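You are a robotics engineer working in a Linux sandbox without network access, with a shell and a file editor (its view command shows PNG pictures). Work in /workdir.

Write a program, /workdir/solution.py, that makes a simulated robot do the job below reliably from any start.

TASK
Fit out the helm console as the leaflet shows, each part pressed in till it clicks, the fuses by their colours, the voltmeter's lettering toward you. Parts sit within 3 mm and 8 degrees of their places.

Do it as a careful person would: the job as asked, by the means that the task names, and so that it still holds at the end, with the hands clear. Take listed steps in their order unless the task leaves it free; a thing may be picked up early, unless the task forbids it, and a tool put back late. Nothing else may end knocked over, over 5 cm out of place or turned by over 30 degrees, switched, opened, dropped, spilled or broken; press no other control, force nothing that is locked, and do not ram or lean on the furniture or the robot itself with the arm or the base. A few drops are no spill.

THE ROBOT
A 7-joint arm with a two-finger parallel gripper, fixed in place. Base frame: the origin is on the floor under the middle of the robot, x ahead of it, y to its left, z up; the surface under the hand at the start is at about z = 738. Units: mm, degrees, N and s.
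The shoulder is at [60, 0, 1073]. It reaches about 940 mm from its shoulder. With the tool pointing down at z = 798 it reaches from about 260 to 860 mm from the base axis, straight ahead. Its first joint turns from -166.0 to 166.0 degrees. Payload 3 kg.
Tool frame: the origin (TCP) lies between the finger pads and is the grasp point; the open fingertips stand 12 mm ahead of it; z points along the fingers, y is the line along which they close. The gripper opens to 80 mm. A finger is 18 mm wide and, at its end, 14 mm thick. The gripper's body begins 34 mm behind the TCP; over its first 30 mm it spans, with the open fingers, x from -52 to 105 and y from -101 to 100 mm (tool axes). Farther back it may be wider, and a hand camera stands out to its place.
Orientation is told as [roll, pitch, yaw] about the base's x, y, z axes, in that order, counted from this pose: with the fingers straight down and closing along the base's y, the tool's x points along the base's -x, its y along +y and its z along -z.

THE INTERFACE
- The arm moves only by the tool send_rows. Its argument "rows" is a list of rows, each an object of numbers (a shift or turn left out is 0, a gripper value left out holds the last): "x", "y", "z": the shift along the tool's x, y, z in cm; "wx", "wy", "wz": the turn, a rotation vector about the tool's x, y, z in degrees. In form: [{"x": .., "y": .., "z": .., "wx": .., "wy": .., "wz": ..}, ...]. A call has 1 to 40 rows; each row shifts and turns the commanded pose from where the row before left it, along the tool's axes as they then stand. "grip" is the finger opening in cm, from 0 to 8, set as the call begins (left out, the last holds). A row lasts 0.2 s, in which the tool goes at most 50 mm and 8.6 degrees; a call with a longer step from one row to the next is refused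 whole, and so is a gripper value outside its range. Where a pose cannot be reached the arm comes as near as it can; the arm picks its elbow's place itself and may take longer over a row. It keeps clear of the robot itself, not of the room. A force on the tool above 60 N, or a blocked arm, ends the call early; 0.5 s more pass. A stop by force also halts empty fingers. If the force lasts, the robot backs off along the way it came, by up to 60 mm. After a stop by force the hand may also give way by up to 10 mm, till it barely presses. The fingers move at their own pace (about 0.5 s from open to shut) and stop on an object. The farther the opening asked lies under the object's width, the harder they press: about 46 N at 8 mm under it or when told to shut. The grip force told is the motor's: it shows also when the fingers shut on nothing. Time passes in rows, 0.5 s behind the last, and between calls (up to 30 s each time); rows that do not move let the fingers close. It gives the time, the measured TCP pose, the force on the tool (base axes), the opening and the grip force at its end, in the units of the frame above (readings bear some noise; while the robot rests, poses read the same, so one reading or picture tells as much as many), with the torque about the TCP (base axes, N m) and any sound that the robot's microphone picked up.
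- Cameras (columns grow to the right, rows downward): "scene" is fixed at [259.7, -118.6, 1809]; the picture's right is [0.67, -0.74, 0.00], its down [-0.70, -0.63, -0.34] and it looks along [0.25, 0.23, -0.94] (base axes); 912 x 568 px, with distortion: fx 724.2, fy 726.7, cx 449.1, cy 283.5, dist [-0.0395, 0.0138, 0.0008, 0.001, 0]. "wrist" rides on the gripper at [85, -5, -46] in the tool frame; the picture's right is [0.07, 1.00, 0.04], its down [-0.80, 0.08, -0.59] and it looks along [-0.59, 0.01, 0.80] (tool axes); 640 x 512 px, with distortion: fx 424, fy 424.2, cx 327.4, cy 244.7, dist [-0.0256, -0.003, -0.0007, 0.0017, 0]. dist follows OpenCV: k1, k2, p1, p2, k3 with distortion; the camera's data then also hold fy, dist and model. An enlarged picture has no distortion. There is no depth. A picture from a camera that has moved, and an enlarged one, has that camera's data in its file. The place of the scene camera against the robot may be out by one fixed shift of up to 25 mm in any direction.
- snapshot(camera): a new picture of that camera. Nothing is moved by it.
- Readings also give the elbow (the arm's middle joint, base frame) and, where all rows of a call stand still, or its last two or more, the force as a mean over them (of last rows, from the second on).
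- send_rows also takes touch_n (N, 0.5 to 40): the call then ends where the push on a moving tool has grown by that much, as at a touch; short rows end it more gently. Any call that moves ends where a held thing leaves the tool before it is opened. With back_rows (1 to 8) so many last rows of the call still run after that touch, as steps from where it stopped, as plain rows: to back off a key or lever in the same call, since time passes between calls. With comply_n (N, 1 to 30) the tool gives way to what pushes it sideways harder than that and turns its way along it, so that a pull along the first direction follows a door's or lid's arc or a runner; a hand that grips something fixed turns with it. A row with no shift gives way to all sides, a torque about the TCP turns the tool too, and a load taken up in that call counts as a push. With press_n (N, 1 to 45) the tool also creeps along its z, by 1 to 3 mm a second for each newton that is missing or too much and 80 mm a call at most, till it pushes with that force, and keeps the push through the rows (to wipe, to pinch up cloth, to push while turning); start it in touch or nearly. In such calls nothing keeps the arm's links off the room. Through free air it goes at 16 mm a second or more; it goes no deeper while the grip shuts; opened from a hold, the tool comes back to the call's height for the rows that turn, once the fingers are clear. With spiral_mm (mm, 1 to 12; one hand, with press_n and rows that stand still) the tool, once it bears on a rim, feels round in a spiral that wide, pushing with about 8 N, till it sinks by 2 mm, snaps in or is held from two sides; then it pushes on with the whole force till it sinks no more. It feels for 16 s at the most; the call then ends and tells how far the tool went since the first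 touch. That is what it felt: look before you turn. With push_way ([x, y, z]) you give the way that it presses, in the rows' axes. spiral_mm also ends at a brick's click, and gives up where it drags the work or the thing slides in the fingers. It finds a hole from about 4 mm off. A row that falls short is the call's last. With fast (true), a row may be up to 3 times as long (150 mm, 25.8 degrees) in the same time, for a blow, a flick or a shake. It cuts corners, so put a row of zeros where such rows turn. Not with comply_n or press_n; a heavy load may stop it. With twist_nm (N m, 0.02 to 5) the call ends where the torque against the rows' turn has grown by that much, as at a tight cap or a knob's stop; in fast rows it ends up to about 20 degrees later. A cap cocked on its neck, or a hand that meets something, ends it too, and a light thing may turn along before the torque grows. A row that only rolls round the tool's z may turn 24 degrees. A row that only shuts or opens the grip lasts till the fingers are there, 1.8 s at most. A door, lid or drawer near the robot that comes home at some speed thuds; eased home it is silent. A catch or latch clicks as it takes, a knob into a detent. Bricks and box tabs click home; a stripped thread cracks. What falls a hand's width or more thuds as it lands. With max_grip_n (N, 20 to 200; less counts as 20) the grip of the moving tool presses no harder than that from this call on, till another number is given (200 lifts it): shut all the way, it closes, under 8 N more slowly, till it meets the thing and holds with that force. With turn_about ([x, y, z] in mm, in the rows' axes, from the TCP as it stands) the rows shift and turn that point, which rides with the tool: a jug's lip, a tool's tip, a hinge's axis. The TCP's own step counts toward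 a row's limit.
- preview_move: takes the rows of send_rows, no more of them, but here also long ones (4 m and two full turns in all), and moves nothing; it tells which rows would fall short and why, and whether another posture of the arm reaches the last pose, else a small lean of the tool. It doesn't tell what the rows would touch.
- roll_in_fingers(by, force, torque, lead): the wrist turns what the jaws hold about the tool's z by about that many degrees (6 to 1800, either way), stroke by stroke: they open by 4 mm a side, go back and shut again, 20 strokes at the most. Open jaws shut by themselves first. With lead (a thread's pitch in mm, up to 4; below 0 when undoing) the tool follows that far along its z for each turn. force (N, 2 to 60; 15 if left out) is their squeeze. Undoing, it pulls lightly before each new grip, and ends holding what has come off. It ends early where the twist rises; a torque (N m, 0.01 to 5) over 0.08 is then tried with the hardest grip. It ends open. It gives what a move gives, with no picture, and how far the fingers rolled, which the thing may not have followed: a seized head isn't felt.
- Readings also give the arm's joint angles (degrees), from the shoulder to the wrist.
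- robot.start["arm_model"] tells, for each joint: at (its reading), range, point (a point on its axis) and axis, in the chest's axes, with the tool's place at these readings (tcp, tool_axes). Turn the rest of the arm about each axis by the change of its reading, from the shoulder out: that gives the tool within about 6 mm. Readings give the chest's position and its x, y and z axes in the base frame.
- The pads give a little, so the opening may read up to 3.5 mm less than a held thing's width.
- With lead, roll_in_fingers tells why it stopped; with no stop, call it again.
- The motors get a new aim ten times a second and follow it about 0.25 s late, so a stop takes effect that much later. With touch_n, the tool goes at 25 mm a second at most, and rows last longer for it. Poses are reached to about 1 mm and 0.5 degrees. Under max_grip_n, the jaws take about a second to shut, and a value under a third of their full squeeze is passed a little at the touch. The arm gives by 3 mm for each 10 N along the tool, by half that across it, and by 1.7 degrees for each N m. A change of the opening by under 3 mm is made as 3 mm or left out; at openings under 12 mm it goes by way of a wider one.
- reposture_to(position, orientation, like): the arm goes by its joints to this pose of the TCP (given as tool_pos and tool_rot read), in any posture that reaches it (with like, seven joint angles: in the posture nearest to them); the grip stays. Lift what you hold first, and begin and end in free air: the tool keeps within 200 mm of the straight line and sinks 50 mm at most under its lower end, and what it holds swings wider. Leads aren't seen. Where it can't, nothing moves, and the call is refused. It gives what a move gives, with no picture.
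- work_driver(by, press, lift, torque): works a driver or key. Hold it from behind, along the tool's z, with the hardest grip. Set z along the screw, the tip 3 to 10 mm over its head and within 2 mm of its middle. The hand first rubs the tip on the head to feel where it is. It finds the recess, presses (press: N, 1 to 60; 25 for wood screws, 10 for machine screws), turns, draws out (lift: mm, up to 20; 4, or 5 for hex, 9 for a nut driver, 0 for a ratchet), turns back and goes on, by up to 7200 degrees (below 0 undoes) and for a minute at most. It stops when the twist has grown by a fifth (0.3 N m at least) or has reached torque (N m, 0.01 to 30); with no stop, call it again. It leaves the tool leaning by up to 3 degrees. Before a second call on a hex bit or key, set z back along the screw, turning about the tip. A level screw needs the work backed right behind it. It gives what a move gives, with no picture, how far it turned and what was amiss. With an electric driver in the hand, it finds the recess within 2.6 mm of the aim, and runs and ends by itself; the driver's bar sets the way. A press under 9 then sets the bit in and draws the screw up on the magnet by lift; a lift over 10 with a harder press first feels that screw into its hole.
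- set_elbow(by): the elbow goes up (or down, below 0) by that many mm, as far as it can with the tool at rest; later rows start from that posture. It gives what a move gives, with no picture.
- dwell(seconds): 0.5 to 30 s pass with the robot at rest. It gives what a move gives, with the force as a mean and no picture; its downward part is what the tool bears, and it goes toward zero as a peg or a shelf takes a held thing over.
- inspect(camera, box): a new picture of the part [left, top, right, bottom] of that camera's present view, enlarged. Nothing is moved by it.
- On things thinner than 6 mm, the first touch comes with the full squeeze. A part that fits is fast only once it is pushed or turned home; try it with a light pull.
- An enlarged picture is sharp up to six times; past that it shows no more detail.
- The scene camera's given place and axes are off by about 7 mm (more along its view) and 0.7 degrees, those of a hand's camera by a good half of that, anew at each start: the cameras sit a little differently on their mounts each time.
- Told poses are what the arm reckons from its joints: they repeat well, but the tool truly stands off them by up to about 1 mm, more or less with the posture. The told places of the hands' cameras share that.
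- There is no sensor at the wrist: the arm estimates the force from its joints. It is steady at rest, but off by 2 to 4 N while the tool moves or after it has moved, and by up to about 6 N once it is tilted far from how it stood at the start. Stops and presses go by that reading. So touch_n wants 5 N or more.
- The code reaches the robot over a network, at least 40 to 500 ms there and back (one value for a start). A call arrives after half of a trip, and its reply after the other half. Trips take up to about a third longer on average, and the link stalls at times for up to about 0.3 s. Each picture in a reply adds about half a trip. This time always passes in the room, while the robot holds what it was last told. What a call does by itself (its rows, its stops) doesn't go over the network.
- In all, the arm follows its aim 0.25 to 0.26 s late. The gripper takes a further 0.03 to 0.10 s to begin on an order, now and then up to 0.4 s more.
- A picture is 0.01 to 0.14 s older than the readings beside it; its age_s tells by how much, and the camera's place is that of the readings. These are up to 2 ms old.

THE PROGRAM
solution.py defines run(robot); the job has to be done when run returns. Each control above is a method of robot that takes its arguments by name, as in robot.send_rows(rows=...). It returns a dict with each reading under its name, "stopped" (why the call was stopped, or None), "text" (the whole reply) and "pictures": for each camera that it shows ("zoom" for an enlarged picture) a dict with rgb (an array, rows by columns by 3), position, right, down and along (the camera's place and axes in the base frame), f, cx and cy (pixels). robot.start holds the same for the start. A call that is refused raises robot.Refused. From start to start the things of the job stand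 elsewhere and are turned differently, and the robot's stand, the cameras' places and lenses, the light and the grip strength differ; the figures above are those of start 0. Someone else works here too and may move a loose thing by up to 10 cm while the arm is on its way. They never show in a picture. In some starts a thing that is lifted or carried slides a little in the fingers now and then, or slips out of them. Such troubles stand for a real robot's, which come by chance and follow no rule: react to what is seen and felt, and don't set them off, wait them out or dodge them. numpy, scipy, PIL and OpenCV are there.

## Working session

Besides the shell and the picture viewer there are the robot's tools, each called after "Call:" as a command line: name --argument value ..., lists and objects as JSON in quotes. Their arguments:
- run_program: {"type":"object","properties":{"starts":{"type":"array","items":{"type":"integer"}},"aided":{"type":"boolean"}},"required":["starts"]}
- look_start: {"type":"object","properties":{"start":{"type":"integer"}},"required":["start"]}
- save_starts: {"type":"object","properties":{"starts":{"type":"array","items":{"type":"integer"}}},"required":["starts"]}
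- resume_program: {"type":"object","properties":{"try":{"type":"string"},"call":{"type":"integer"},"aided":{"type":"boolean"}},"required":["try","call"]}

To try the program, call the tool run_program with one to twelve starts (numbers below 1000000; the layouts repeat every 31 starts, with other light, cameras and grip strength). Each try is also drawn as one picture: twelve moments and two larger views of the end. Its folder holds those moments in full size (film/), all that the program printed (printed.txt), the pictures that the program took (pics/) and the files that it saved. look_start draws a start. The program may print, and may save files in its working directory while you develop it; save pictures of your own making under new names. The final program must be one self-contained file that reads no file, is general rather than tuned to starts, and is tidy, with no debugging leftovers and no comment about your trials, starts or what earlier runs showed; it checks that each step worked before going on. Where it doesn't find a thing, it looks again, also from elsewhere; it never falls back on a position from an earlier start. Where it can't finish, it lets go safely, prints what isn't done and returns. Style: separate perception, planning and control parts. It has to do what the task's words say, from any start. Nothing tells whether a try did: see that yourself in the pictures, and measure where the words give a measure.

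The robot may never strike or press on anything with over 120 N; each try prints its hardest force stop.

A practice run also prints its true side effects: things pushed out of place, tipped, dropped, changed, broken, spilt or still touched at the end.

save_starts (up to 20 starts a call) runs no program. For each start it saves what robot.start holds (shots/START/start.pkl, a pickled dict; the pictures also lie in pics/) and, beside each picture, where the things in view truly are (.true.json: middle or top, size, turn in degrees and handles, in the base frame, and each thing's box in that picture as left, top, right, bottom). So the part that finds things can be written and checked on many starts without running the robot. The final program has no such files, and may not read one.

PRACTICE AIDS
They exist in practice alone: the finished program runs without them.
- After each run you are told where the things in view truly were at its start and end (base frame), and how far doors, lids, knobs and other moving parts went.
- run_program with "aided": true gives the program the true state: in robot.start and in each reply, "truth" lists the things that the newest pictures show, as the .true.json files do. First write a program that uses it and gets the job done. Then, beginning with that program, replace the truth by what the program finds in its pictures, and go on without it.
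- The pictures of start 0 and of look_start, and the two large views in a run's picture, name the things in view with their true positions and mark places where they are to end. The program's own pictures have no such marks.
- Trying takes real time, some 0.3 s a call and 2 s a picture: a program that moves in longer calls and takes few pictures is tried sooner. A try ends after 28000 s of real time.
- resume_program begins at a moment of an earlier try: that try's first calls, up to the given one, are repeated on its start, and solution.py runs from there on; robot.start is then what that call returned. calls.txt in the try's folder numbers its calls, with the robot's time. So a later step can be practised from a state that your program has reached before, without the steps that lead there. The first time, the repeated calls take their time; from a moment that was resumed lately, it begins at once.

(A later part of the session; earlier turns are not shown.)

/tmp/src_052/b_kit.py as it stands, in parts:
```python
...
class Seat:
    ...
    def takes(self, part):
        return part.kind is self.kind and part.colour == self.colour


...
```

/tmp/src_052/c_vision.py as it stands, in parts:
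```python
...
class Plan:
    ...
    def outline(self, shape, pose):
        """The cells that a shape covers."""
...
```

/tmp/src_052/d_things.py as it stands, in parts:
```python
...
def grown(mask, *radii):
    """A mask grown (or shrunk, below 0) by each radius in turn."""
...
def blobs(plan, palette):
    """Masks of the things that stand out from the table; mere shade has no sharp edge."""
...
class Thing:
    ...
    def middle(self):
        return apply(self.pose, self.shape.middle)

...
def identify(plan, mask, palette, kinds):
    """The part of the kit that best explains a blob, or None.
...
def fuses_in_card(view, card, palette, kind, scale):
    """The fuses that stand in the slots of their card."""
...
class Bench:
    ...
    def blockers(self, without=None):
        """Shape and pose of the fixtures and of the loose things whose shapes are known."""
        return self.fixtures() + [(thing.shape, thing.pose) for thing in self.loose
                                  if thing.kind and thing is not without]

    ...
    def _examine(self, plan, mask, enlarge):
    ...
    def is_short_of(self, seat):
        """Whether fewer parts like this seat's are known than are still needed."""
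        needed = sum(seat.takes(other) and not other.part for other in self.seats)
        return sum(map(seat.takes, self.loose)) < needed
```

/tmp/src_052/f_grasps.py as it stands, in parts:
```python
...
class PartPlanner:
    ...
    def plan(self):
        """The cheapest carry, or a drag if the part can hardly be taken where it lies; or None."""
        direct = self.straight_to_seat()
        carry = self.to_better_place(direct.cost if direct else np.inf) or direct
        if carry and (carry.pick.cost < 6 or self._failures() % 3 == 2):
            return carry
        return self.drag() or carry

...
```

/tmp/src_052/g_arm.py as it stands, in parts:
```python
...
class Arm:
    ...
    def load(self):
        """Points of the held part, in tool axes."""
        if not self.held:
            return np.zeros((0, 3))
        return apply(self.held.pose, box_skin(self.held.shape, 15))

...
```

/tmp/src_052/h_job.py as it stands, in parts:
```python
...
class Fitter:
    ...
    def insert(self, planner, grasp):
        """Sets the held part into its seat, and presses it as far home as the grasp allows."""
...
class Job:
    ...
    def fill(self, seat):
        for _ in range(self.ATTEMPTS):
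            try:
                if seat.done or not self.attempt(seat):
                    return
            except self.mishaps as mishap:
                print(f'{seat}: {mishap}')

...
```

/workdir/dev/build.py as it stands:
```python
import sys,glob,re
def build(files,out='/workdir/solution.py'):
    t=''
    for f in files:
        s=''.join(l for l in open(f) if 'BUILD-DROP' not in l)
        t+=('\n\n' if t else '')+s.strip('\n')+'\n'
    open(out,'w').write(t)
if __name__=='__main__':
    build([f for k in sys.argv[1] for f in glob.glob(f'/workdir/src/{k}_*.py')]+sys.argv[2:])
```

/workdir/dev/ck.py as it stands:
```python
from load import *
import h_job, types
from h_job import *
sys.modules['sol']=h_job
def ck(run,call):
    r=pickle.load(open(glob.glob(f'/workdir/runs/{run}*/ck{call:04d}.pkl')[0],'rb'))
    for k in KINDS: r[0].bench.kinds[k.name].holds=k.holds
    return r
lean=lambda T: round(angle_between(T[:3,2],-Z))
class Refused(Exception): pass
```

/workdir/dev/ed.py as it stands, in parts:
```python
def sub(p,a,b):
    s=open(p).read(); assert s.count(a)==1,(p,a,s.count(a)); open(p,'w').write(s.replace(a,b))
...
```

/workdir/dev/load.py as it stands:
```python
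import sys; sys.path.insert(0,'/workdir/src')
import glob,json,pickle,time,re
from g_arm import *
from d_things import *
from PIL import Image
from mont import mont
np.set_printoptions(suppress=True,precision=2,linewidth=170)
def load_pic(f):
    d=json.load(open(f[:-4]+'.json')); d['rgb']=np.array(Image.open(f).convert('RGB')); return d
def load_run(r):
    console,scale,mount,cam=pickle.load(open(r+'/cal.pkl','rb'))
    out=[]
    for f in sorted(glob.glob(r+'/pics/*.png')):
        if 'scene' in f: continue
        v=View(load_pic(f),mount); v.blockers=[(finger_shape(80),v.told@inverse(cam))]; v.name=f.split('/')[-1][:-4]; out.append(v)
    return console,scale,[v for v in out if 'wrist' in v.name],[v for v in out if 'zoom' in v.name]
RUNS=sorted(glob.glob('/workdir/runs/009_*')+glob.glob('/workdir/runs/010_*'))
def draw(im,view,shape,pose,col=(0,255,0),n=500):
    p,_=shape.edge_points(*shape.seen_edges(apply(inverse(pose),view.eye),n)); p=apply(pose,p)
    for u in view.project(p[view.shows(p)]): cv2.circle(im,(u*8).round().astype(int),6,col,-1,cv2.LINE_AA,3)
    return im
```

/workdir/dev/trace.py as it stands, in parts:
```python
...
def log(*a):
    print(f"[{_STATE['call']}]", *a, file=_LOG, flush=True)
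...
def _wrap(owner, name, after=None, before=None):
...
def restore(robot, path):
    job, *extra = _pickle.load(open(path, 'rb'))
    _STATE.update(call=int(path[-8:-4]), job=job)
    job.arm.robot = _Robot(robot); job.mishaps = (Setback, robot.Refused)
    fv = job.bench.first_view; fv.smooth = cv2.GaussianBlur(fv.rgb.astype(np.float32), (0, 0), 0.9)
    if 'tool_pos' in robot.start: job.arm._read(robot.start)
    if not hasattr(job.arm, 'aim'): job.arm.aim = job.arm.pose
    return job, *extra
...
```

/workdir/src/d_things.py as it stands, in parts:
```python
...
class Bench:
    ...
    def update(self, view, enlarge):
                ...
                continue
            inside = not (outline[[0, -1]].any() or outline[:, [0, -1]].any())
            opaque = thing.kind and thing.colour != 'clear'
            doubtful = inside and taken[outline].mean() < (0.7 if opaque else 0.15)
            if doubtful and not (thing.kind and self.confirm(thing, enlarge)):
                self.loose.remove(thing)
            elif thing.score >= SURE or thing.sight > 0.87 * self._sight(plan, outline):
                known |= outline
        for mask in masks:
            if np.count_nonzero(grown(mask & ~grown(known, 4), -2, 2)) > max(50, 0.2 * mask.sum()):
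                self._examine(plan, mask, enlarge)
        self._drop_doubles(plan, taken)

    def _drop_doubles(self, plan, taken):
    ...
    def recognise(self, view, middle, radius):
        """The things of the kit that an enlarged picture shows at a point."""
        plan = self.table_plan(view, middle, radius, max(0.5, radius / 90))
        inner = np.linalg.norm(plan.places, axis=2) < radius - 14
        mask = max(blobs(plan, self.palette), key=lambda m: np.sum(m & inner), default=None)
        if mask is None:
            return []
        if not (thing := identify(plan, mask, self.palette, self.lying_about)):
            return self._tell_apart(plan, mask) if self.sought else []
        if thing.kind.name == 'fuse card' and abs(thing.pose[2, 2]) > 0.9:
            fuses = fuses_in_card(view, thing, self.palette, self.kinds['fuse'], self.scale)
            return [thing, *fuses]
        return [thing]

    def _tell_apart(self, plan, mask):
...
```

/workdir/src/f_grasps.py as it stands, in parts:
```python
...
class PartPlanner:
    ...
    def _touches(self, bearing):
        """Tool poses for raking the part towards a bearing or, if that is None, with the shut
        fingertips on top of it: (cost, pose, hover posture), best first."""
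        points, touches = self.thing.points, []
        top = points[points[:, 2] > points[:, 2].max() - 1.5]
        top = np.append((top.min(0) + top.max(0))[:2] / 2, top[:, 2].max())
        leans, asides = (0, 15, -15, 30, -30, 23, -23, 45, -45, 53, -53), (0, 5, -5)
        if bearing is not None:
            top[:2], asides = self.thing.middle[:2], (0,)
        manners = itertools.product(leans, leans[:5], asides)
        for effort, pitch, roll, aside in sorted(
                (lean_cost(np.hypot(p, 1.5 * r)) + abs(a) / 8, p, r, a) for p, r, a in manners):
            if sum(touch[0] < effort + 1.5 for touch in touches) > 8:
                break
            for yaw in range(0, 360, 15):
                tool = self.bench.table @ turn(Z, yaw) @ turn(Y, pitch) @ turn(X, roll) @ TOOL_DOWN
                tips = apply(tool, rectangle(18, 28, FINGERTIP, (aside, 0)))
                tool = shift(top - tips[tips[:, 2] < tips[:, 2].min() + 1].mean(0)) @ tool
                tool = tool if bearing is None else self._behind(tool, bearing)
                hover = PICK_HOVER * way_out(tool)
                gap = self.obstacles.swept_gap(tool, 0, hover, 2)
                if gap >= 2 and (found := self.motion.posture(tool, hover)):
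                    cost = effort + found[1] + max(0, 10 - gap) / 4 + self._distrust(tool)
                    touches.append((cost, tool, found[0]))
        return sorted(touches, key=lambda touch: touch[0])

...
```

```bash
cd /workdir; cat > solution.py <<'E'
def run(robot):
    print([l for l in robot.start['text'].split('\n') if l.startswith(('stop', 'tool', 'finger_gap'))])
E
wc -l runs/052_start276/calls.txt; awk '{printf "%s%s", ($4=="send_rows" ? "" : " " $1), substr($4,1,2)=="se" ? "." : substr($4,1,2)}' runs/052_start276/calls.txt | cut -c1-4000; cat runs/052_start276/printed.txt; cat src/c_vision.py | sed -n 1,120p
```

```text
972 runs/052_start276/calls.txt
 1re 2re 3sn 4re 5sn 6re 7sn 8re 9sn 10re 11sn 12re 13sn 14re 15sn 16re 17sn 18re 19sn 20re 21sn 22re 23sn 24re 25sn 26re 27sn 28in 29in 30in 31in 32in 33in 34re 35sn 36in 37in 38in 39in 40re 41sn 42in 43in 44in 45re 46sn 47in 48re 49sn 50in 51in 52in 53in 54in 55in 56in 57re 58sn 59in 60in 61in 62re 63sn 64in 65in 66in 67in 68in 69re 70sn 71in. 73re 74re 75sn 76in... 80in.. 83in.. 86re 87re 88sn 89in.................. 108re 109sn.................. 128re 129sn 130in... 134in.. 137in.. 140re 141in 142sn...... 149re 150sn 151in... 155in.. 158in.. 161re 162re 163sn 164in................ 181re 182sn.............. 197re 198sn 199in... 203in.. 206in.. 209re 210in 211sn...... 218re 219sn 220in... 224in.. 227in.. 230re 231re 232sn 233in................ 250re 251sn........... 263re 264sn 265in... 269in.. 272in.. 275re 276in 277sn...... 284re 285sn 286in... 290in.. 293in.. 296re 297re 298sn 299in........... 311re 312sn.................... 333re 334sn 335in... 339in.. 342in.. 345re 346in 347sn...... 354re 355sn 356in... 360in.. 363in.. 366re 367re 368sn 369in................ 386re 387sn........... 399re 400sn 401in...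 405in. 407in.. 410re 411sn 412in............ 425re 426sn 427in... 431in. 433in.. 436re 437re 438sn 439in..................... 461re 462sn................ 479re 480sn.............. 495re 496sn 497in... 501in. 503in.. 506re. 508re 509sn 510in 511re 512sn. 514re 515sn 516in... 520in. 522in.. 525re 526re 527sn 528in..................... 550re 551sn.............. 566re 567sn................ 584re 585sn 586in... 590in. 592in.. 595re 596sn 597in........... 609re 610sn 611in... 615in. 617in.. 620re 621re 622sn 623in.................. 642re 643sn........... 655re 656sn 657in... 661in. 663in.. 666re 667sn 668in............. 682re 683sn 684in... 688in. 690in.. 693re 694sn 695in............... 711re 712sn..... 718re 719sn 720in... 724in. 726in.. 729re 730re 731sn 732in................. 750re 751re 752sn 753in... 757in. 759in.. 762re 763re 764in 765sn...... 772re 773sn 774in... 778in. 780in.. 783re 784re 785sn. 787re 788sn 789in 790re 791sn. 793re 794sn 795in... 799in. 801in.. 804re 805sn 806in............. 820re 821sn 822in... 826in. 828in.. 831re 832in 833sn...... 840re 841sn 842in... 846in. 848in.. 851re 852in 853sn...... 860re 861sn 862in... 866in. 868in.. 871re 872sn 873in............. 887re 888sn 889in... 893in. 895in.. 898re 899in 900sn...... 907re 908sn 909in... 913in. 915in.. 918re 919re 920sn 921in............ 934re 935sn 936re 937sn 938re 939sn 940re 941sn 942re 943sn 944re 945sn 946re 947sn 948re 949sn 950in. 952re 953sn 954in... 958in. 960in.. 963re 964sn 965in..... 971re 972sn
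black relay: the arm stopped on its way: the held thing left the tool; the commanded pose is now the measured one
black rocker: the part slipped out of the fingers
All parts are pressed home.
from b_kit import *  # BUILD-DROP


# ======================================================================================
# Perception: pictures, and fitting shapes to their edges
# ======================================================================================

class View:
    """A picture without lens distortion, and the camera's pose corrected by its mount error."""

    def __init__(self, picture, mount=np.eye(4), blockers=()):
        axes = np.column_stack([picture[name] for name in ('right', 'down', 'along')])
        self.told = pose_of(Rotation.from_matrix(axes).as_matrix(), picture['position'])
        self.pose = self.told @ mount
        self.blockers = list(blockers)          # (shape, pose) of what may hide other things
        self.focal = np.array([picture['f'], picture.get('fy', picture['f'])])
        self.centre = np.array([picture['cx'], picture['cy']])
        self.rgb = np.ascontiguousarray(picture['rgb'], np.uint8)
        self.size = np.array(self.rgb.shape[1::-1])
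        if picture.get('dist') is not None:
            lens = np.diag([*self.focal, 1])
            lens[:2, 2] = self.centre
            maps = cv2.initUndistortRectifyMap(lens, np.asarray(picture['dist'], float), None,
                                               lens, self.rgb.shape[1::-1], cv2.CV_32F)
            self.rgb = cv2.remap(self.rgb, *maps, cv2.INTER_CUBIC, borderMode=cv2.BORDER_REPLICATE)
        self.smooth = cv2.GaussianBlur(self.rgb.astype(np.float32), (0, 0), 0.9)

    @property
    def eye(self):
        return self.pose[:3, 3]

    def project(self, points):
        local = apply(inverse(self.pose), points)
        return local[..., :2] / np.maximum(local[..., 2:], 1) * self.focal + self.centre

    def on_level(self, pixels, z):
        """Where the rays of these pixels meet the level z."""
        flat = (np.asarray(pixels, float) - self.centre) / self.focal
        rays = flat @ self.pose[:3, :2].T + self.pose[:3, 2]
        return self.eye + rays * (z - self.eye[2]) / np.minimum(rays[..., 2:], -1e-3)

    def pixels_per_mm(self, point):
        return self.focal[0] / max((point - self.eye) @ self.pose[:3, 2], 60)

    def shows(self, points):
        """Which points lie in the picture and behind none of its blockers."""
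        pixels = self.project(points)
        shown = np.all((pixels > 3) & (pixels < self.size - 4), axis=-1)
        for shape, pose in self.blockers:
            back = inverse(pose)
            shown[shown] = ~shape.hides(apply(back, points[shown]), apply(back, self.eye))
        return shown

    def sample(self, pixels):
        """Colours at a grid (rows x columns x 2) of pixel places."""
        return cv2.remap(self.smooth, pixels.astype(np.float32), None, cv2.INTER_LINEAR,
                         borderMode=cv2.BORDER_REPLICATE)

    def slopes(self, pixels, normals, reach):
        """Colour slope along each normal, at whole pixels from -reach - 1 to reach + 1."""
        grid = pixels[:, None] + normals[:, None] * np.arange(-reach - 2, reach + 3)[:, None]
        along = normals[:, None, ::-1] * (1, -1)
        profile = sum(self.sample(grid + k * along) for k in (-2, 0, 2)) / 3
        return np.linalg.norm(profile[:, 2:] - profile[:, :-2], axis=2) / 2


class EdgeMatch:
    """A shape's visible edge samples, each paired with the likeliest picture edge near it.

    offsets: how far off the picture's edge lies (mm); weights: how clear it is (0 to 1);
    ways: the shift of the sample in space that follows a unit offset.
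    """

    def __init__(self, view, shape, pose, reach, count, scale=1.0):
        samples = shape.seen_edges(apply(inverse(pose), view.eye) / scale, count)
        points, directions = shape.edge_points(*samples)
        points, directions = apply(pose, points * scale), directions @ pose[:3, :3].T
        shown = view.shows(points)
        self.points, directions = points[shown], directions[shown]
        self.share_shown = shown.mean() if len(shown) else 0.0
        self.offsets, self.weights, self.ways = np.zeros(0), np.zeros(0), np.zeros((0, 3))
        self.pixel = 1.0
        if not shown.any():
            return
        self.pixel = 1 / view.pixels_per_mm(self.points.mean(0))
        pixels = view.project(self.points)
        normals = unit(view.project(self.points + 0.1 * directions) - pixels)[:, ::-1] * (-1, 1)
        self.ways = self.pixel * 10 * np.column_stack(
            [np.sum((view.project(self.points + 0.1 * axis) - pixels) * normals, axis=1)
             for axis in (X, Y, Z)])
        span = max(2, int(round(reach / self.pixel)))
        slope = view.slopes(pixels, normals, span)
        before, at, after = slope[:, :-2], slope[:, 1:-1], slope[:, 2:]
        steps = np.arange(-span, span + 1)
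        clearness = np.where((at >= before) & (at > after) & (at > 1.5), at / (at + 5), 0)
        best = np.arange(len(at)), (clearness * np.exp(-0.7 * (steps / span) ** 2)).argmax(1)
        curve = np.minimum(before[best] - 2 * at[best] + after[best], -1e-6)
        self.weights = clearness[best]
        fine = np.clip(0.5 * (before[best] - after[best]) / curve, -0.5, 0.5)
        self.offsets = (steps[best[1]] + fine) * self.pixel

    def effects(self, pivot, axes):
        """Change of the offsets per mm of shift and degree of turn about the given axes."""
        levers = np.radians(np.cross(self.points - pivot, self.ways))
        return np.hstack([self.ways @ axes, levers @ axes])

    def agreement(self, tolerance):
        """The share of the samples that lie on a clear edge."""
        if not len(self.offsets):
            return 0.0
        near = np.exp(-0.5 * (self.offsets / max(tolerance, self.pixel)) ** 2)
        return float(np.mean(near * np.clip((self.weights - 0.25) / 0.25, 0, 1)))


def robust_step(effects, matches, reach, drift, spread):
    """The change of the unknowns that best explains the offsets, outliers aside."""
    offsets = np.hstack([m.offsets for m in matches])
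    weights = np.hstack([m.weights for m in matches])
    noise = max(0.2 * reach, 0.4 * np.mean([m.pixel for m in matches]))
    step = np.zeros(len(drift))
```

Call:
resume_program --try "052_start276" --call 461

```text
start 276: the program ran to its end; ended at 759 s after 0 calls; force stops 0; side effects: none; picture: runs/062_start276/film.png
truly, at the start (base frame, mm): lamp rocker middle [72.0, 695.0, 755.0], turned -60.0 degrees; lamp rocker middle [482.0, 569.0, 755.0], turned 32.0 degrees; lamp rocker middle [312.0, 605.0, 755.0], turned -141.0 degrees; horn rocker middle [144.0, 618.0, 755.0], turned -137.0 degrees; voltmeter middle [442.0, 630.0, 758.0], turned 98.0 degrees; power outlet barrel middle [428.0, 182.0, 763.0], turned 170.0 degrees; main switch grip middle [225.0, 402.0, 759.0], turned 176.0 degrees; cube relay middle [220.0, 679.0, 757.0], turned 137.0 degrees; cube relay middle [74.0, 549.0, 757.0], turned 54.0 degrees; terminal boot middle [363.0, 762.0, 753.0], turned -45.0 degrees; terminal boot middle [556.0, 509.0, 753.0], turned 37.0 degrees; blade fuse middle [542.0, 225.0, 746.0], turned 41.0 degrees; blade fuse middle [626.0, 404.0, 746.0], turned 94.0 degrees; blade fuse middle [602.0, 284.0, 746.0], turned -88.0 degrees; blade fuse middle [538.0, 277.0, 746.0], turned -155.0 degrees; blade fuse middle [559.0, 118.0, 746.0], turned -87.0 degrees
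truly, at the end (base frame, mm): lamp rocker middle [72.0, 695.0, 755.0], turned -60.0 degrees; lamp rocker middle [482.0, 569.0, 755.0], turned 32.0 degrees; lamp rocker middle [312.0, 605.0, 755.0], turned -141.0 degrees; horn rocker middle [144.0, 618.0, 755.0], turned -137.0 degrees; voltmeter middle [442.0, 630.0, 758.0], turned 98.0 degrees; main switch grip middle [225.0, 402.0, 759.0], turned 176.0 degrees; cube relay middle [515.0, 410.0, 805.0], turned -48.0 degrees; cube relay middle [74.0, 549.0, 757.0], turned 54.0 degrees; terminal boot middle [363.0, 762.0, 753.0], turned -45.0 degrees; terminal boot middle [556.0, 509.0, 753.0], turned 37.0 degrees; blade fuse middle [461.0, 471.0, 796.0], turned -48.0 degrees; blade fuse middle [431.0, 504.0, 796.0], turned -49.0 degrees; blade fuse middle [446.0, 488.0, 796.0], turned -48.0 degrees; blade fuse middle [476.0, 454.0, 796.0], turned -48.0 degrees; fuse cover middle [447.0, 488.0, 798.0], turned -49.0 degrees; leaflet middle [652.0, 619.0, 877.0], turned -50.0 degrees
['tool_pos: [514.5, 412.0, 888.3]', 'tool_rot: [-0.1, 0.0, 131.5]', 'finger_gap: 0.0']
```

Call:
resume_program --try "052_start276" --call 479

```text
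start 276: the program ran to its end; ended at 786 s after 0 calls; force stops 1, the hardest at 61 N; side effects: none; picture: runs/063_start276/film.png
truly, at the start (base frame, mm): lamp rocker middle [72.0, 695.0, 755.0], turned -60.0 degrees; lamp rocker middle [482.0, 569.0, 755.0], turned 32.0 degrees; lamp rocker middle [312.0, 605.0, 755.0], turned -141.0 degrees; horn rocker middle [144.0, 618.0, 755.0], turned -137.0 degrees; voltmeter middle [442.0, 630.0, 758.0], turned 98.0 degrees; power outlet barrel middle [428.0, 182.0, 763.0], turned 170.0 degrees; main switch grip middle [225.0, 402.0, 759.0], turned 176.0 degrees; cube relay middle [220.0, 679.0, 757.0], turned 137.0 degrees; cube relay middle [74.0, 549.0, 757.0], turned 54.0 degrees; terminal boot middle [363.0, 762.0, 753.0], turned -45.0 degrees; terminal boot middle [556.0, 509.0, 753.0], turned 37.0 degrees; blade fuse middle [542.0, 225.0, 746.0], turned 41.0 degrees; blade fuse middle [626.0, 404.0, 746.0], turned 94.0 degrees; blade fuse middle [602.0, 284.0, 746.0], turned -88.0 degrees; blade fuse middle [538.0, 277.0, 746.0], turned -155.0 degrees; blade fuse middle [559.0, 118.0, 746.0], turned -87.0 degrees
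truly, at the end (base frame, mm): lamp rocker middle [72.0, 695.0, 755.0], turned -60.0 degrees; lamp rocker middle [482.0, 569.0, 755.0], turned 32.0 degrees; lamp rocker middle [312.0, 605.0, 755.0], turned -141.0 degrees; horn rocker middle [144.0, 618.0, 755.0], turned -137.0 degrees; voltmeter middle [442.0, 630.0, 758.0], turned 98.0 degrees; main switch grip middle [225.0, 402.0, 759.0], turned 176.0 degrees; cube relay middle [514.0, 411.0, 800.0], turned -49.0 degrees; cube relay middle [74.0, 549.0, 757.0], turned 54.0 degrees; terminal boot middle [363.0, 762.0, 753.0], turned -45.0 degrees; terminal boot middle [556.0, 509.0, 753.0], turned 37.0 degrees; blade fuse middle [461.0, 471.0, 796.0], turned -48.0 degrees; blade fuse middle [431.0, 504.0, 796.0], turned -49.0 degrees; blade fuse middle [446.0, 488.0, 796.0], turned -48.0 degrees; blade fuse middle [476.0, 454.0, 796.0], turned -48.0 degrees; fuse cover middle [447.0, 488.0, 798.0], turned -49.0 degrees; leaflet middle [652.0, 619.0, 877.0], turned -50.0 degrees
['tool_pos: [515.1, 411.1, 888.1]', 'tool_rot: [-0.1, -0.1, 131.5]', 'finger_gap: 0.0', 'stops so far: 1, the hardest at 61 N']
```

Call:
resume_program --try "052_start276" --call 566

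```text
start 276: the program ran to its end; ended at 932 s after 0 calls; force stops 0; side effects: hp relay1 on the floor; picture: runs/064_start276/film.png
truly, at the start (base frame, mm): lamp rocker middle [72.0, 695.0, 755.0], turned -60.0 degrees; lamp rocker middle [482.0, 569.0, 755.0], turned 32.0 degrees; lamp rocker middle [312.0, 605.0, 755.0], turned -141.0 degrees; horn rocker middle [144.0, 618.0, 755.0], turned -137.0 degrees; voltmeter middle [442.0, 630.0, 758.0], turned 98.0 degrees; power outlet barrel middle [428.0, 182.0, 763.0], turned 170.0 degrees; main switch grip middle [225.0, 402.0, 759.0], turned 176.0 degrees; cube relay middle [220.0, 679.0, 757.0], turned 137.0 degrees; cube relay middle [74.0, 549.0, 757.0], turned 54.0 degrees; terminal boot middle [363.0, 762.0, 753.0], turned -45.0 degrees; terminal boot middle [556.0, 509.0, 753.0], turned 37.0 degrees; blade fuse middle [542.0, 225.0, 746.0], turned 41.0 degrees; blade fuse middle [626.0, 404.0, 746.0], turned 94.0 degrees; blade fuse middle [602.0, 284.0, 746.0], turned -88.0 degrees; blade fuse middle [538.0, 277.0, 746.0], turned -155.0 degrees; blade fuse middle [559.0, 118.0, 746.0], turned -87.0 degrees
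truly, at the end (base frame, mm): lamp rocker middle [72.0, 695.0, 755.0], turned -60.0 degrees; lamp rocker middle [482.0, 569.0, 755.0], turned 32.0 degrees; lamp rocker middle [312.0, 605.0, 755.0], turned -141.0 degrees; horn rocker middle [144.0, 618.0, 755.0], turned -137.0 degrees; voltmeter middle [442.0, 630.0, 758.0], turned 98.0 degrees; power outlet barrel middle [428.0, 182.0, 763.0], turned 170.0 degrees; main switch grip middle [225.0, 402.0, 759.0], turned 176.0 degrees; cube relay middle [514.0, 411.0, 800.0], turned -49.0 degrees; terminal boot middle [363.0, 762.0, 753.0], turned -45.0 degrees; terminal boot middle [556.0, 509.0, 753.0], turned 37.0 degrees; blade fuse middle [461.0, 471.0, 796.0], turned -48.0 degrees; blade fuse middle [431.0, 504.0, 796.0], turned -49.0 degrees; blade fuse middle [446.0, 488.0, 796.0], turned -48.0 degrees; blade fuse middle [476.0, 454.0, 796.0], turned -48.0 degrees; fuse cover middle [447.0, 488.0, 798.0], turned -49.0 degrees; spare fuse block middle [644.0, 230.0, 750.0], turned -18.0 degrees
['tool_pos: [546.6, 374.6, 888.5]', 'tool_rot: [0.1, -0.2, -138.7]', 'finger_gap: 0.0', 'stops so far: 1, the hardest at 61 N']
```

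```bash
cd /workdir/dev; cat ed.py | head -30; sed -n 120,241p ../src/c_vision.py | grep -n "class Plan" -A48; cat plansim.py
```

```text
def sub(p,a,b):
    s=open(p).read(); assert s.count(a)==1,(p,a,s.count(a)); open(p,'w').write(s.replace(a,b))
def span(p,a,b,new):
    s=open(p).read(); assert s.count(a)==1,(p,a,s.count(a)); i=s.index(a); j=s.index(b,i) if b else len(s); open(p,'w').write(s[:i]+new+s[j:])
A,B,C,D,E,F,G,H=['/workdir/src/'+n+'.py' for n in 'a_geometry b_kit c_vision d_things e_planning f_grasps g_arm h_job'.split()]
29:class Plan:
30-    """A picture redrawn as seen from above, on a level rectangle about a frame's origin."""
31-
32-    def __init__(self, view, frame, low, high, step):
33-        self.view, self.frame, self.low, self.step = view, frame, np.array(low, float), step
34-        xs, ys = (np.arange(a, b, step) for a, b in zip(low, high))
35-        self.places = np.dstack(np.meshgrid(xs, ys))
36-        pixels = view.project(self.to_space(self.places))
37-        self.rgb = view.sample(pixels)
38-        self.seen = np.all((pixels > 2) & (pixels < view.size - 3), axis=-1)
39-        for shape, pose in view.blockers:
40-            self.seen &= ~self.outline(shape, pose)
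41-
42-    def to_space(self, places):
43-        return places @ self.frame[:3, :2].T + self.frame[:3, 3]
44-
45-    def to_cells(self, points):
46-        """Where points in space appear in the plan, as (column, row)."""
47-        eye = self.view.eye
48-        drop = np.maximum(eye[2] - points[..., 2:], 5)
49-        level = eye + (points - eye) * (eye[2] - self.frame[2, 3]) / drop
50-        return (apply(inverse(self.frame), level)[..., :2] - self.low) / self.step
51-
52-    def outline(self, shape, pose):
53-        """The cells that a shape covers."""
54-        mask = np.zeros(self.rgb.shape[:2], np.uint8)
55-        cells = np.clip(self.to_cells(apply(pose, shape.points)) * 4, -3e4, 3e4)
56-        ends = np.cumsum([len(solid) for solid in shape.solids])
57-        for corners in np.split(cells.round().astype(np.int32), ends)[:-1]:
58-            cv2.fillConvexPoly(mask, cv2.convexHull(corners), 1, shift=2)
59-        return mask > 0
60-
61-
62-# ======================================================================================
63-# Perception: the console
64-# ======================================================================================
65-
66-ROUGH_TABLE_Z = 738         # as the task gives it; the true height is measured
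67-
68-
69-def console_pattern(scale, step):
70-    """The panel from above: light, with dark holes and blocks."""
71-    half = np.array(PANEL[:2]) / 2 - 2
72-    pattern = np.ones((2 * half[::-1]).astype(int), np.float32)
73-    for shade, rings in ((0.25, CONSOLE.solids[1:]), (0.0, CUT_OUTS)):
74-        for ring in rings:
75-            corners = (ring[:, :2] + half).astype(np.int32)
76-            cv2.fillConvexPoly(pattern, cv2.convexHull(corners), shade)
77-    return cv2.resize(pattern, None, fx=scale / step, fy=scale / step, interpolation=cv2.INTER_AREA)
import sys, os; sys.path.insert(0,'/workdir/dev')
os.environ['OMP_NUM_THREADS']=os.environ['OPENBLAS_NUM_THREADS']='1'
from ck import *
for d in sys.argv[1:]:
    cks=sorted(glob.glob(d+'/ck*.pkl'))
    job,=pickle.load(open(cks[1],'rb'))
    b=job.bench
    b.table=b.room.table=shift(b.console[:3,3]-PANEL[2]*b.scale*Z)@turn(Z,heading(b.console[:3,0]))
    for t in b.loose:
        if t.kind and not t.holder: t.pose=shift(0,0,b.table_z-t.points[:,2].min())@t.pose
    out=[]
    for seat in b.seats:
        s=''
        while not seat.part and len(s)<8:
            r=next_move(job.arm.model,b,seat,[])
            if not r: s+='X'; break
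            m,p=r; t=p.thing
            if isinstance(m,Drag): t.pose=shift(m.way)@t.pose; s+='d'
            elif m.to_seat:
                b.loose.remove(t); seat.part=replace(t,pose=b.console@shift(seat.place)); seat.done=True; s+='S%.0f'%m.cost+('p' if m.place.proud and not t.kind.stands else '')
            else:
                b.loose.remove(t); b.add(Thing(t.kind,t.shape,m.place.pose,t.colour,SURE)); p.seat.regrasps+=1; s+='r' if p.seat is seat else 'c'
        out.append(seat.kind.name[:2]+':'+s)
    print(d.split('/')[-1],' '.join(out),flush=True)
```

```bash
cd /workdir; diff -r src /tmp/src_052 -x __pycache__ && echo "src unchanged"; wc -l solution.py; cp /tmp/final_052.py solution.py; md5sum solution.py; ls runs | tail -3
```

```text
src unchanged
2 solution.py
164d59b58c4cb0ef8b8986db23fd36cb  solution.py
062_start276
063_start276
064_start276
```

```bash
cd /workdir/dev; python3 - <<'E'
from ed import *
sub(F,"""        leans, asides = (0, 15, -15, 30, -30, 23, -23, 45, -45, 53, -53), (0, 5, -5)
        if bearing is not None:
            top[:2], asides = self.thing.middle[:2], (0,)
        manners = itertools.product(leans, leans[:5], asides)
""","""        leans = (0, 15, -15, 30, -30, 23, -23, 38, -38, 45, -45, 53, -53)
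        manners = itertools.product(leans, leans[:5], (0, 5, -5))
        if bearing is None:     # a fingertip's mere corner would dig into the part
            manners = [(p, r, a) for p, r, a in manners if not (p and r)]
        else:
            top[:2], manners = self.thing.middle[:2], [(p, r, a) for p, r, a in manners if not a]
""")
sub(D,"""        for mask in masks:
            if np.count_nonzero(grown(mask & ~grown(known, 4), -2, 2)) > max(50, 0.2 * mask.sum()):
                self._examine(plan, mask, enlarge)
""","""        for mask in masks:
            unexplained = np.count_nonzero(grown(mask & ~grown(known, 4), -2, 2))
            if unexplained > (30 if self.sought else max(50, 0.2 * mask.sum())):
                self._examine(plan, mask, enlarge)
""")
sub(D,"""        if thing.kind.name == 'fuse card' and abs(thing.pose[2, 2]) > 0.9:
            fuses = fuses_in_card(view, thing, self.palette, self.kinds['fuse'], self.scale)
            return [thing, *fuses]
        return [thing]
""","""        things = [thing]
        if thing.kind.name == 'fuse card' and abs(thing.pose[2, 2]) > 0.9:
            things += fuses_in_card(view, thing, self.palette, self.kinds['fuse'], self.scale)
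        return things + (self._peeping_out(plan, mask, thing) if self.sought else [])

    def _peeping_out(self, plan, mask, thing):
        \"\"\"The part that is sought, if it shows in a blob beside or behind a thing.\"\"\"
        plan.view.blockers.append((thing.shape, thing.pose))
        plan.seen &= ~grown(plan.outline(thing.shape, thing.pose), 1 / plan.step)
        parts = [identify(plan, rest, self.palette, self.lying_about)
                 for rest in blobs(plan, self.palette) if np.any(rest & mask)]
        return [part for part in parts if part and self.sought.takes(part)]
""")
E
./rs 053_start277 176; cd ..; cat > /tmp/exp.py <<'E'
def run(robot):
    job, *extra = restore(robot, '/workdir/runs/053_start277/ck0176.pkl')
    seat = [s for s in job.bench.seats if s.colour == 'yellow'][0]
    _wrap(globals(), 'identify', lambda r, p, m, *a: log('  IDENT', m.sum() * p.step ** 2, r and (r.colour, r.kind.name, round(r.score, 2))))
    job.fill(seat)
E
python3 dev/build.py abcdefgh dev/trace.py /tmp/exp.py
```

```text
(no output)
```

Call:
resume_program --try "052_start277" --call 229

```text
start 277: the program ran to its end; ended at 559 s after 98 calls; force stops 1, the hardest at 220 N; side effects: none; picture: runs/065_start277/film.png
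truly, at the start (base frame, mm): lamp rocker middle [421.0, 268.0, 751.0], turned 172.0 degrees; lamp rocker middle [394.0, 570.0, 751.0], turned -20.0 degrees; lamp rocker middle [475.0, 743.0, 751.0], turned 103.0 degrees; horn rocker middle [846.0, 148.0, 751.0], turned -179.0 degrees; voltmeter middle [641.0, 202.0, 753.0], turned 4.0 degrees; power outlet barrel middle [226.0, 465.0, 759.0], turned 159.0 degrees; main switch grip middle [338.0, 426.0, 755.0], turned 171.0 degrees; cube relay middle [605.0, 575.0, 753.0], turned 106.0 degrees; cube relay middle [234.0, 702.0, 753.0], turned 22.0 degrees; terminal boot middle [463.0, 645.0, 749.0], turned 175.0 degrees; terminal boot middle [394.0, 804.0, 749.0], turned -49.0 degrees; blade fuse middle [728.0, 320.0, 741.0], turned 131.0 degrees; blade fuse middle [753.0, 370.0, 741.0], turned 11.0 degrees; blade fuse middle [872.0, 306.0, 741.0], turned -116.0 degrees; blade fuse middle [582.0, 178.0, 741.0], turned 96.0 degrees; blade fuse middle [722.0, 227.0, 754.0], turned 116.0 degrees
truly, at the end (base frame, mm): lamp rocker middle [394.0, 570.0, 751.0], turned -20.0 degrees; lamp rocker middle [475.0, 743.0, 751.0], turned 103.0 degrees; horn rocker middle [846.0, 148.0, 751.0], turned -179.0 degrees; voltmeter middle [641.0, 202.0, 753.0], turned 4.0 degrees; power outlet barrel middle [226.0, 465.0, 759.0], turned 159.0 degrees; main switch grip middle [338.0, 426.0, 755.0], turned 171.0 degrees; cube relay middle [605.0, 575.0, 753.0], turned 106.0 degrees; cube relay middle [234.0, 702.0, 753.0], turned 22.0 degrees; terminal boot middle [463.0, 645.0, 749.0], turned 175.0 degrees; terminal boot middle [394.0, 804.0, 749.0], turned -49.0 degrees; blade fuse middle [728.0, 320.0, 741.0], turned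 131.0 degrees; blade fuse middle [753.0, 370.0, 741.0], turned 11.0 degrees; blade fuse middle [548.0, 494.0, 794.0], turned 135.0 degrees; blade fuse middle [565.0, 477.0, 794.0], turned -45.0 degrees; blade fuse middle [582.0, 460.0, 794.0], turned -45.0 degrees; fuse cover middle [823.0, 286.0, 753.0], turned -37.0 degrees
```

```bash
cd /workdir; grep -v "^\[[0-9]*\]     " runs/065*/log.txt | cut -c1-170 | head -90
```

```text
[176] SCAN [-544.  -120.   -40.5] (400, (-60, 60))
[179] SCAN [-544.   166.   -40.6] (400, (-60, 60))
[182]   IDENT 2426.2939189771864 None
[182] ADD None None [-671.6  254.   -18.1] 0.0 [141.   15.1  90. ]
[182] SCAN [-250.6  166.   -40.4] (400, (-60, 60))
[184] SCAN [-250.6 -120.   -40.3] (400, (-60, 60))
[186] SCAN [  42.7 -120.   -40.2] (400, (-60, 60))
[188] SCAN [ 42.7 166.  -40.2] (400, (-60, 60))
[191]   IDENT 6741.342310522282 ('clear', 'cover', np.float64(1.69))
[191]   IDENT 398.6654189859775 ('yellow', 'fuse', np.float64(1.55))
[191] ADD clear cover [288.5 107.4 -26.1] 1.69 [-0.  0.  1.]
[191] ADD yellow fuse [274.9 138.4 -37.8] 1.55 [-1. -0.  0.]
[191] PLAN yellow fuse [274.9 138.4 -37.8] up [-1. -0.  0.] ('drag', 23, array([-2.8, 29.9,  0. ]), False) 6.9 s
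[191] BEGIN drag
[195] CONFIRM fuse True [0. 0. 0. 0. 0. 0.]
[202] SCAN [252.4 158.3 -35.9] ()
[205]   IDENT 399.5 ('yellow', 'fuse', np.float64(1.77))
[205] ADD yellow fuse [253.2 156.7 -37.8] 1.77 [-1.  0.  0.]
[205] ADD None None [281.2 277.1 -20.3] 0.0 [40.6 10.2 79.2]
[205] END drag None
[205] PLAN yellow fuse [253.2 156.7 -37.8] up [-1.  0.  0.] (False, 'w', 19, 'lean', 20, 20, 'cost', array([0.9, 0.7, 0. , 8.9]), 'proud', 0.0) 2.5 s
[205] BEGIN take
[209] CONFIRM fuse True [ 0.1 -0.6  0.  -0.   0.  -0.1]
[213] CONFIRM fuse True [0. 0. 0. 0. 0. 0.]
[216] INHAND [-0. -0.  0.  0.  0.  0.] origin [0. 0. 0.] 0.0
[218] END take None
[218] BEGIN set_down
[220] INHAND [-0.3  0.1 -0.2  0.   0.  -0. ] origin [-0.2  0.1  0.3] 0.88
[226] END set_down None
[226] ADD yellow fuse [ 171.  -180.   -37.7] 1.5 [-1.  0.  0.]
[226] PLAN yellow fuse [ 171.  -180.   -37.7] up [-1.  0.  0.] (True, 'w', 19, 'lean', 49, 33, 'cost', array([3.2, 0.2, 1. , 4.4]), 'proud', 0.0) 1.1 s
[226] BEGIN take
[230] CONFIRM fuse True [ 0.2 -0.1  0.  -0.  -0.   0.6]
[234] CONFIRM fuse True [-0.  -0.2  0.   0.  -0.   0.1]
[237] INHAND [-0.2 -0.1 -0.1  0.4  1.6 -0.2] origin [-0.3  0.1  0.3] 0.94
[239] END take None
[239] BEGIN insert
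[241] CONSOLE [ 0.1 -0.2 -0. ]
[242] INHAND [-0.2  0.2 -0.1  0.3 -1.6 -0.1] origin [-0.4  0.3  0.5] 0.92
[242] HOME [555.3 487.1 806.4] yellow fuse lean 33 proud 0.0 entry 6.6
[250] TAP fuse [555.3 487.1 806.4] below rim 2.6
[260] END insert None
[260] BEGIN press
[260] HOME [548.  494.2 815.9] yellow fuse press
[263] CONSOLE [ 0.2 -0.  -0.2]
[274] END press None
[274] SEAT yellow fuse True
```

```bash
cd /workdir; python3 dev/build.py abcdefgh; D=$(python3 - <<'E'
import glob,re,os
by={}
for d in sorted(glob.glob('runs/04[1-9]_*')+glob.glob('runs/053_*')):
    if len(glob.glob(d+'/ck*.pkl'))>10 and not d.startswith('runs/050'): by[int(d.split('start')[1])%31]=d
print(' '.join(by[k] for k in sorted(by)))
E
); echo $D | wc -w; echo $D > /tmp/dirs.txt; sed -i "s/s+='d'/s+='k' if m.rakes else 'd'/" dev/plansim.py; (echo $D | tr ' ' '\n' | timeout 3000 xargs -P2 -n1 python3 dev/plansim.py > /tmp/plansim.txt 2>&1; echo done >> /tmp/plansim.txt) ; cat /tmp/plansim.txt
```

```text
31
Still running in the background as job /tmp/bash_jobs.1000/216b04aec5e0 (pid 18651).
```

```bash
cat /tmp/plansim.txt | cut -c1-190
```

```text
041_start217 fu:S5 fu:rS5 fu:rS5 fu:rS5 fu:rS5 co:S1 re:S3 re:S4 sw:S0 vo:S0 bo:S1 bo:S0 ro:S4 ro:S5 ro:rrS0 ro:rS4 ou:S0
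041_start218 fu:S4 fu:S6 fu:S5 fu:rS4 fu:rS4 co:dS2 re:rS3 re:rS3 sw:S0 vo:S0 bo:S0 bo:S0 ro:rS3 ro:rS3 ro:drS0 ro:S4 ou:S0
041_start220 fu:S5 fu:S2 fu:rS5 fu:rS5 fu:rS5 co:S0 re:S4 re:S0 sw:S0 vo:S0 bo:S0 bo:S0 ro:S4 ro:S4 ro:rS0 ro:S4 ou:S0
041_start219 fu:S4 fu:rS4 fu:S4 fu:rS4 fu:drS4 co:S0 re:rS4 re:rS4 sw:S0 vo:S0 bo:S1 bo:S0 ro:rS3 ro:rS3 ro:rrS0 ro:rS3 ou:S0
041_start222 fu:S5 fu:S2 fu:rS5 fu:rS5 fu:rS5 co:S1 re:S3 re:rS3 sw:S0 vo:S0 bo:S1 bo:S0 ro:rS4 ro:rS4 ro:rrS0 ro:rS4 ou:S0
041_start221 fu:S4 fu:rS4 fu:rS4 fu:rS4 fu:rS4 co:dS0 re:S4 re:rS3 sw:S0 vo:S1 bo:S0 bo:S1 ro:S4 ro:rS0 ro:rrS0 ro:drS4 ou:S0
041_start224 fu: fu:rS4 fu:rS5 fu:rS4 fu:rS5 co:S0 re:rS3 re:rS3 sw:S1 vo:S0 bo:S0 bo:S0 ro:S4 ro:S4 ro:rrS0 ro:rS4 ou:S0
046_start254 fu:S4 fu:rS4 fu:rS4 fu:rS4 fu:drS4 co:S1 re:S4 re:rS3 sw:S0 vo:S0 bo:S0 bo:S1 ro:S5 ro:rS3 ro:rrS0 ro:rS3 ou:S4
042_start226 fu:S4 fu:rS4 fu:rS4 fu:S8 fu:rS4 co:S0 re:S6 re:rS4 sw:dS1 vo:S0 bo:S0 bo:S0 ro:S4 ro:rS3 ro:rrS0 ro:S4 ou:S0
041_start225 fu:S4 fu:rS4 fu:rS4 fu:rS4 fu:rS4 co:dS0 re:S4 re:rS3 sw:S9 vo:S1 bo:S2 bo:S0 ro:S4 ro:rS3 ro:drrS0 ro:rS3 ou:S0
044_start227 fu:S4 fu:rS5 fu:S4 fu:rS4 fu:rS4 co:dS0 re:S3 re:rS4 sw:S0 vo:S1 bo:S0 bo:S0 ro:rS4 ro:rS4 ro:rrS0 ro:S4 ou:S0
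042_start228 fu:S5 fu:rS4 fu:drS4 fu:rS5 fu:rS4 co:S0 re:S3 re:S4 sw:S0 vo:S0 bo:S0 bo:rS0 ro:S4 ro:S4 ro:drS0 ro:rS4 ou:S1
042_start229 fu:S4 fu:rS4 fu:rS4 fu:rS4 fu:rS4 co:cdS0 re:S4 re:rS3 sw:S0 vo:S0 bo:S0 bo:S1 ro:S4 ro:rS0 ro:rrS0 ro:S3 ou:S0
042_start230 fu: fu:S2 fu:rS4 fu:S2 fu:rS4 co:S0 re:rS3 re:rS3 sw:S0 vo:S0 bo:S0 bo:S0 ro:S4 ro:rS4 ro:drrS0 ro:S4 ou:S0
049_start262 fu: fu:rS6 fu:rS6 fu:rS4 fu:S9 co:S0 re:S4 re:rS3 sw:S2 vo:S2 bo:S1 bo:S0 ro:S4 ro:S6 ro:X ro:rS3 ou:S0
042_start232 fu:S5 fu:rS5 fu:rS5 fu:rS5 fu:rS5 co:S0 re:S4 re:rS3 sw:S0 vo:S0 bo:S0 bo:S0 ro:S4 ro:rS4 ro:rrS0 ro:rS4 ou:S0
048_start264 fu:S5 fu:S6 fu:rS5 fu:rS5 fu:rS5 co:S0 re:S3 re:rS3 sw:S4 vo:S0 bo:S0 bo:S0 ro:S4 ro:S5 ro:rS0 ro:S4 ou:S0
044_start235 fu:S4 fu:rS5 fu:S5 fu:rS5 fu:rS5 co:X re:rS3 re:rS4 sw:S0 vo:S0 bo:S0 bo:S1 ro:S4 ro:S4 ro:rS0 ro:S4 ou:S1
049_start265 fu:X fu:rS5 fu:rS4 fu:rS4 fu:rS4 co:S1 re:S4 re:dS3 sw:S0 vo:S0 bo:S1 bo:S0 ro:S4 ro:S4 ro:rS0 ro:rS4 ou:S0
044_start237 fu:S5 fu:rS5 fu:rS5 fu:S6 fu:rS5 co:dS0 re:rS3 re:rS3 sw:S0 vo:S0 bo:S1 bo:S0 ro:S4 ro:S5 ro:rrS0 ro:S4 ou:S0
049_start269 fu:S5 fu:S2 fu:rS5 fu:rS5 fu:rS5 co:S0 re:S4 re:S4 sw:S0 vo:S0 bo:S0 bo:S0 ro:S4 ro:S4 ro:rS0 ro:rS4 ou:S0
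048_start267 fu:S4 fu:rS4 fu:rS5 fu:S4 fu:rS4 co:S0 re:S3 re:S5 sw:S0 vo:S1 bo:S0 bo:S0 ro:rS3 ro:rS3 ro:drrS0 ro:S3 ou:S0
044_start240 fu:S5 fu:S5 fu:drS5 fu:rS4 fu:drS5 co:S0 re:S4 re:rS3 sw:S0 vo:S0 bo:S0 bo:S0 ro:rS4 ro:rS4 ro:rrS0 ro:rS4 ou:S0
044_start239 fu: fu:rS4 fu:rS4 fu:S4 fu:rS4 co:S0 re:rS3 re:rS3 sw:S3 vo:S0 bo:S0 bo:S0 ro:rS4 ro:rS4 ro:drS0 ro:S4 ou:S0
044_start241 fu:S5 fu:rS5 fu:S4 fu:rS4 fu:rS4 co:S4 re:S4 re:S5 sw:S0 vo:S0 bo:S1 bo:S0 ro:S4 ro:rS4 ro:rrS0 ro:S4 ou:S1
044_start242 fu:X fu:rS4 fu:rS4 fu:rS4 fu:rS4 co:S1 re:rS3 re:rS3 sw:S0 vo:S0 bo:S0 bo:S0 ro:S4 ro:rS3 ro:rrS0 ro:rS3 ou:S0
044_start243 fu:S4 fu:rS5 fu:rS4 fu:rS5 fu:rS4 co:S0 re:rS4 re:rS4 sw:S0 vo:S0 bo:S0 bo:S0 ro:S4 ro:rS3 ro:rrS0 ro:S4 ou:S0
```

```bash
cd /workdir; tail -5 /tmp/plansim.txt; cat > /tmp/t2.py <<'E'
import sys; sys.path.insert(0,'/workdir/dev')
from ck import *
for d in ('044_start235','049_start262','049_start265','044_start242'):
    job,=pickle.load(open(sorted(glob.glob(f'/workdir/runs/{d}/ck*.pkl'))[1],'rb'))
    b=job.bench
    print(d,[str(s) for s in b.seats if not s.part and b.is_short_of(s)])
E
python3 /tmp/t2.py
```

```text
044_start244 fu:S5 fu:rS5 fu:rS5 fu:rS5 fu:rS5 co:dS0 re:S4 re:rS3 sw:S0 vo:S0 bo:S0 bo:S0 ro:S4 ro:rS4 ro:rrS0 ro:rS4 ou:S0
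053_start276 fu: fu:rS5 fu:rS5 fu:rS5 fu:rS5 co:S0 re:S3 re:S4 sw:S0 vo:S1 bo:S1 bo:S0 ro:S5 ro:rS4 ro:rrS0 ro:rS4 ou:X
053_start277 fu: fu:S6 fu:drS4 fu:rS4 fu:drS4 co:S1 re:rS3 re:rS3 sw:S0 vo:S0 bo:S0 bo:S3 ro:S4 ro:S4 ro:rrS0 ro:rS3 ou:S0
042_start216 fu: fu:S6 fu:rS4 fu:rS5 fu:S8 co:dS0 re:S3 re:rS3 sw:S0 vo:S1 bo:S0 bo:S0 ro:rS4 ro:rS4 ro:drrS0 ro:dS4 ou:S0
done
044_start235 ['clear cover']
049_start262 ['black rocker', 'black rocker', 'black rocker']
049_start265 ['green fuse']
044_start242 ['green fuse']
```

```bash
cd /workdir; python3 dev/build.py abcdefgh dev/trace.py
```

```text
(no output)
```

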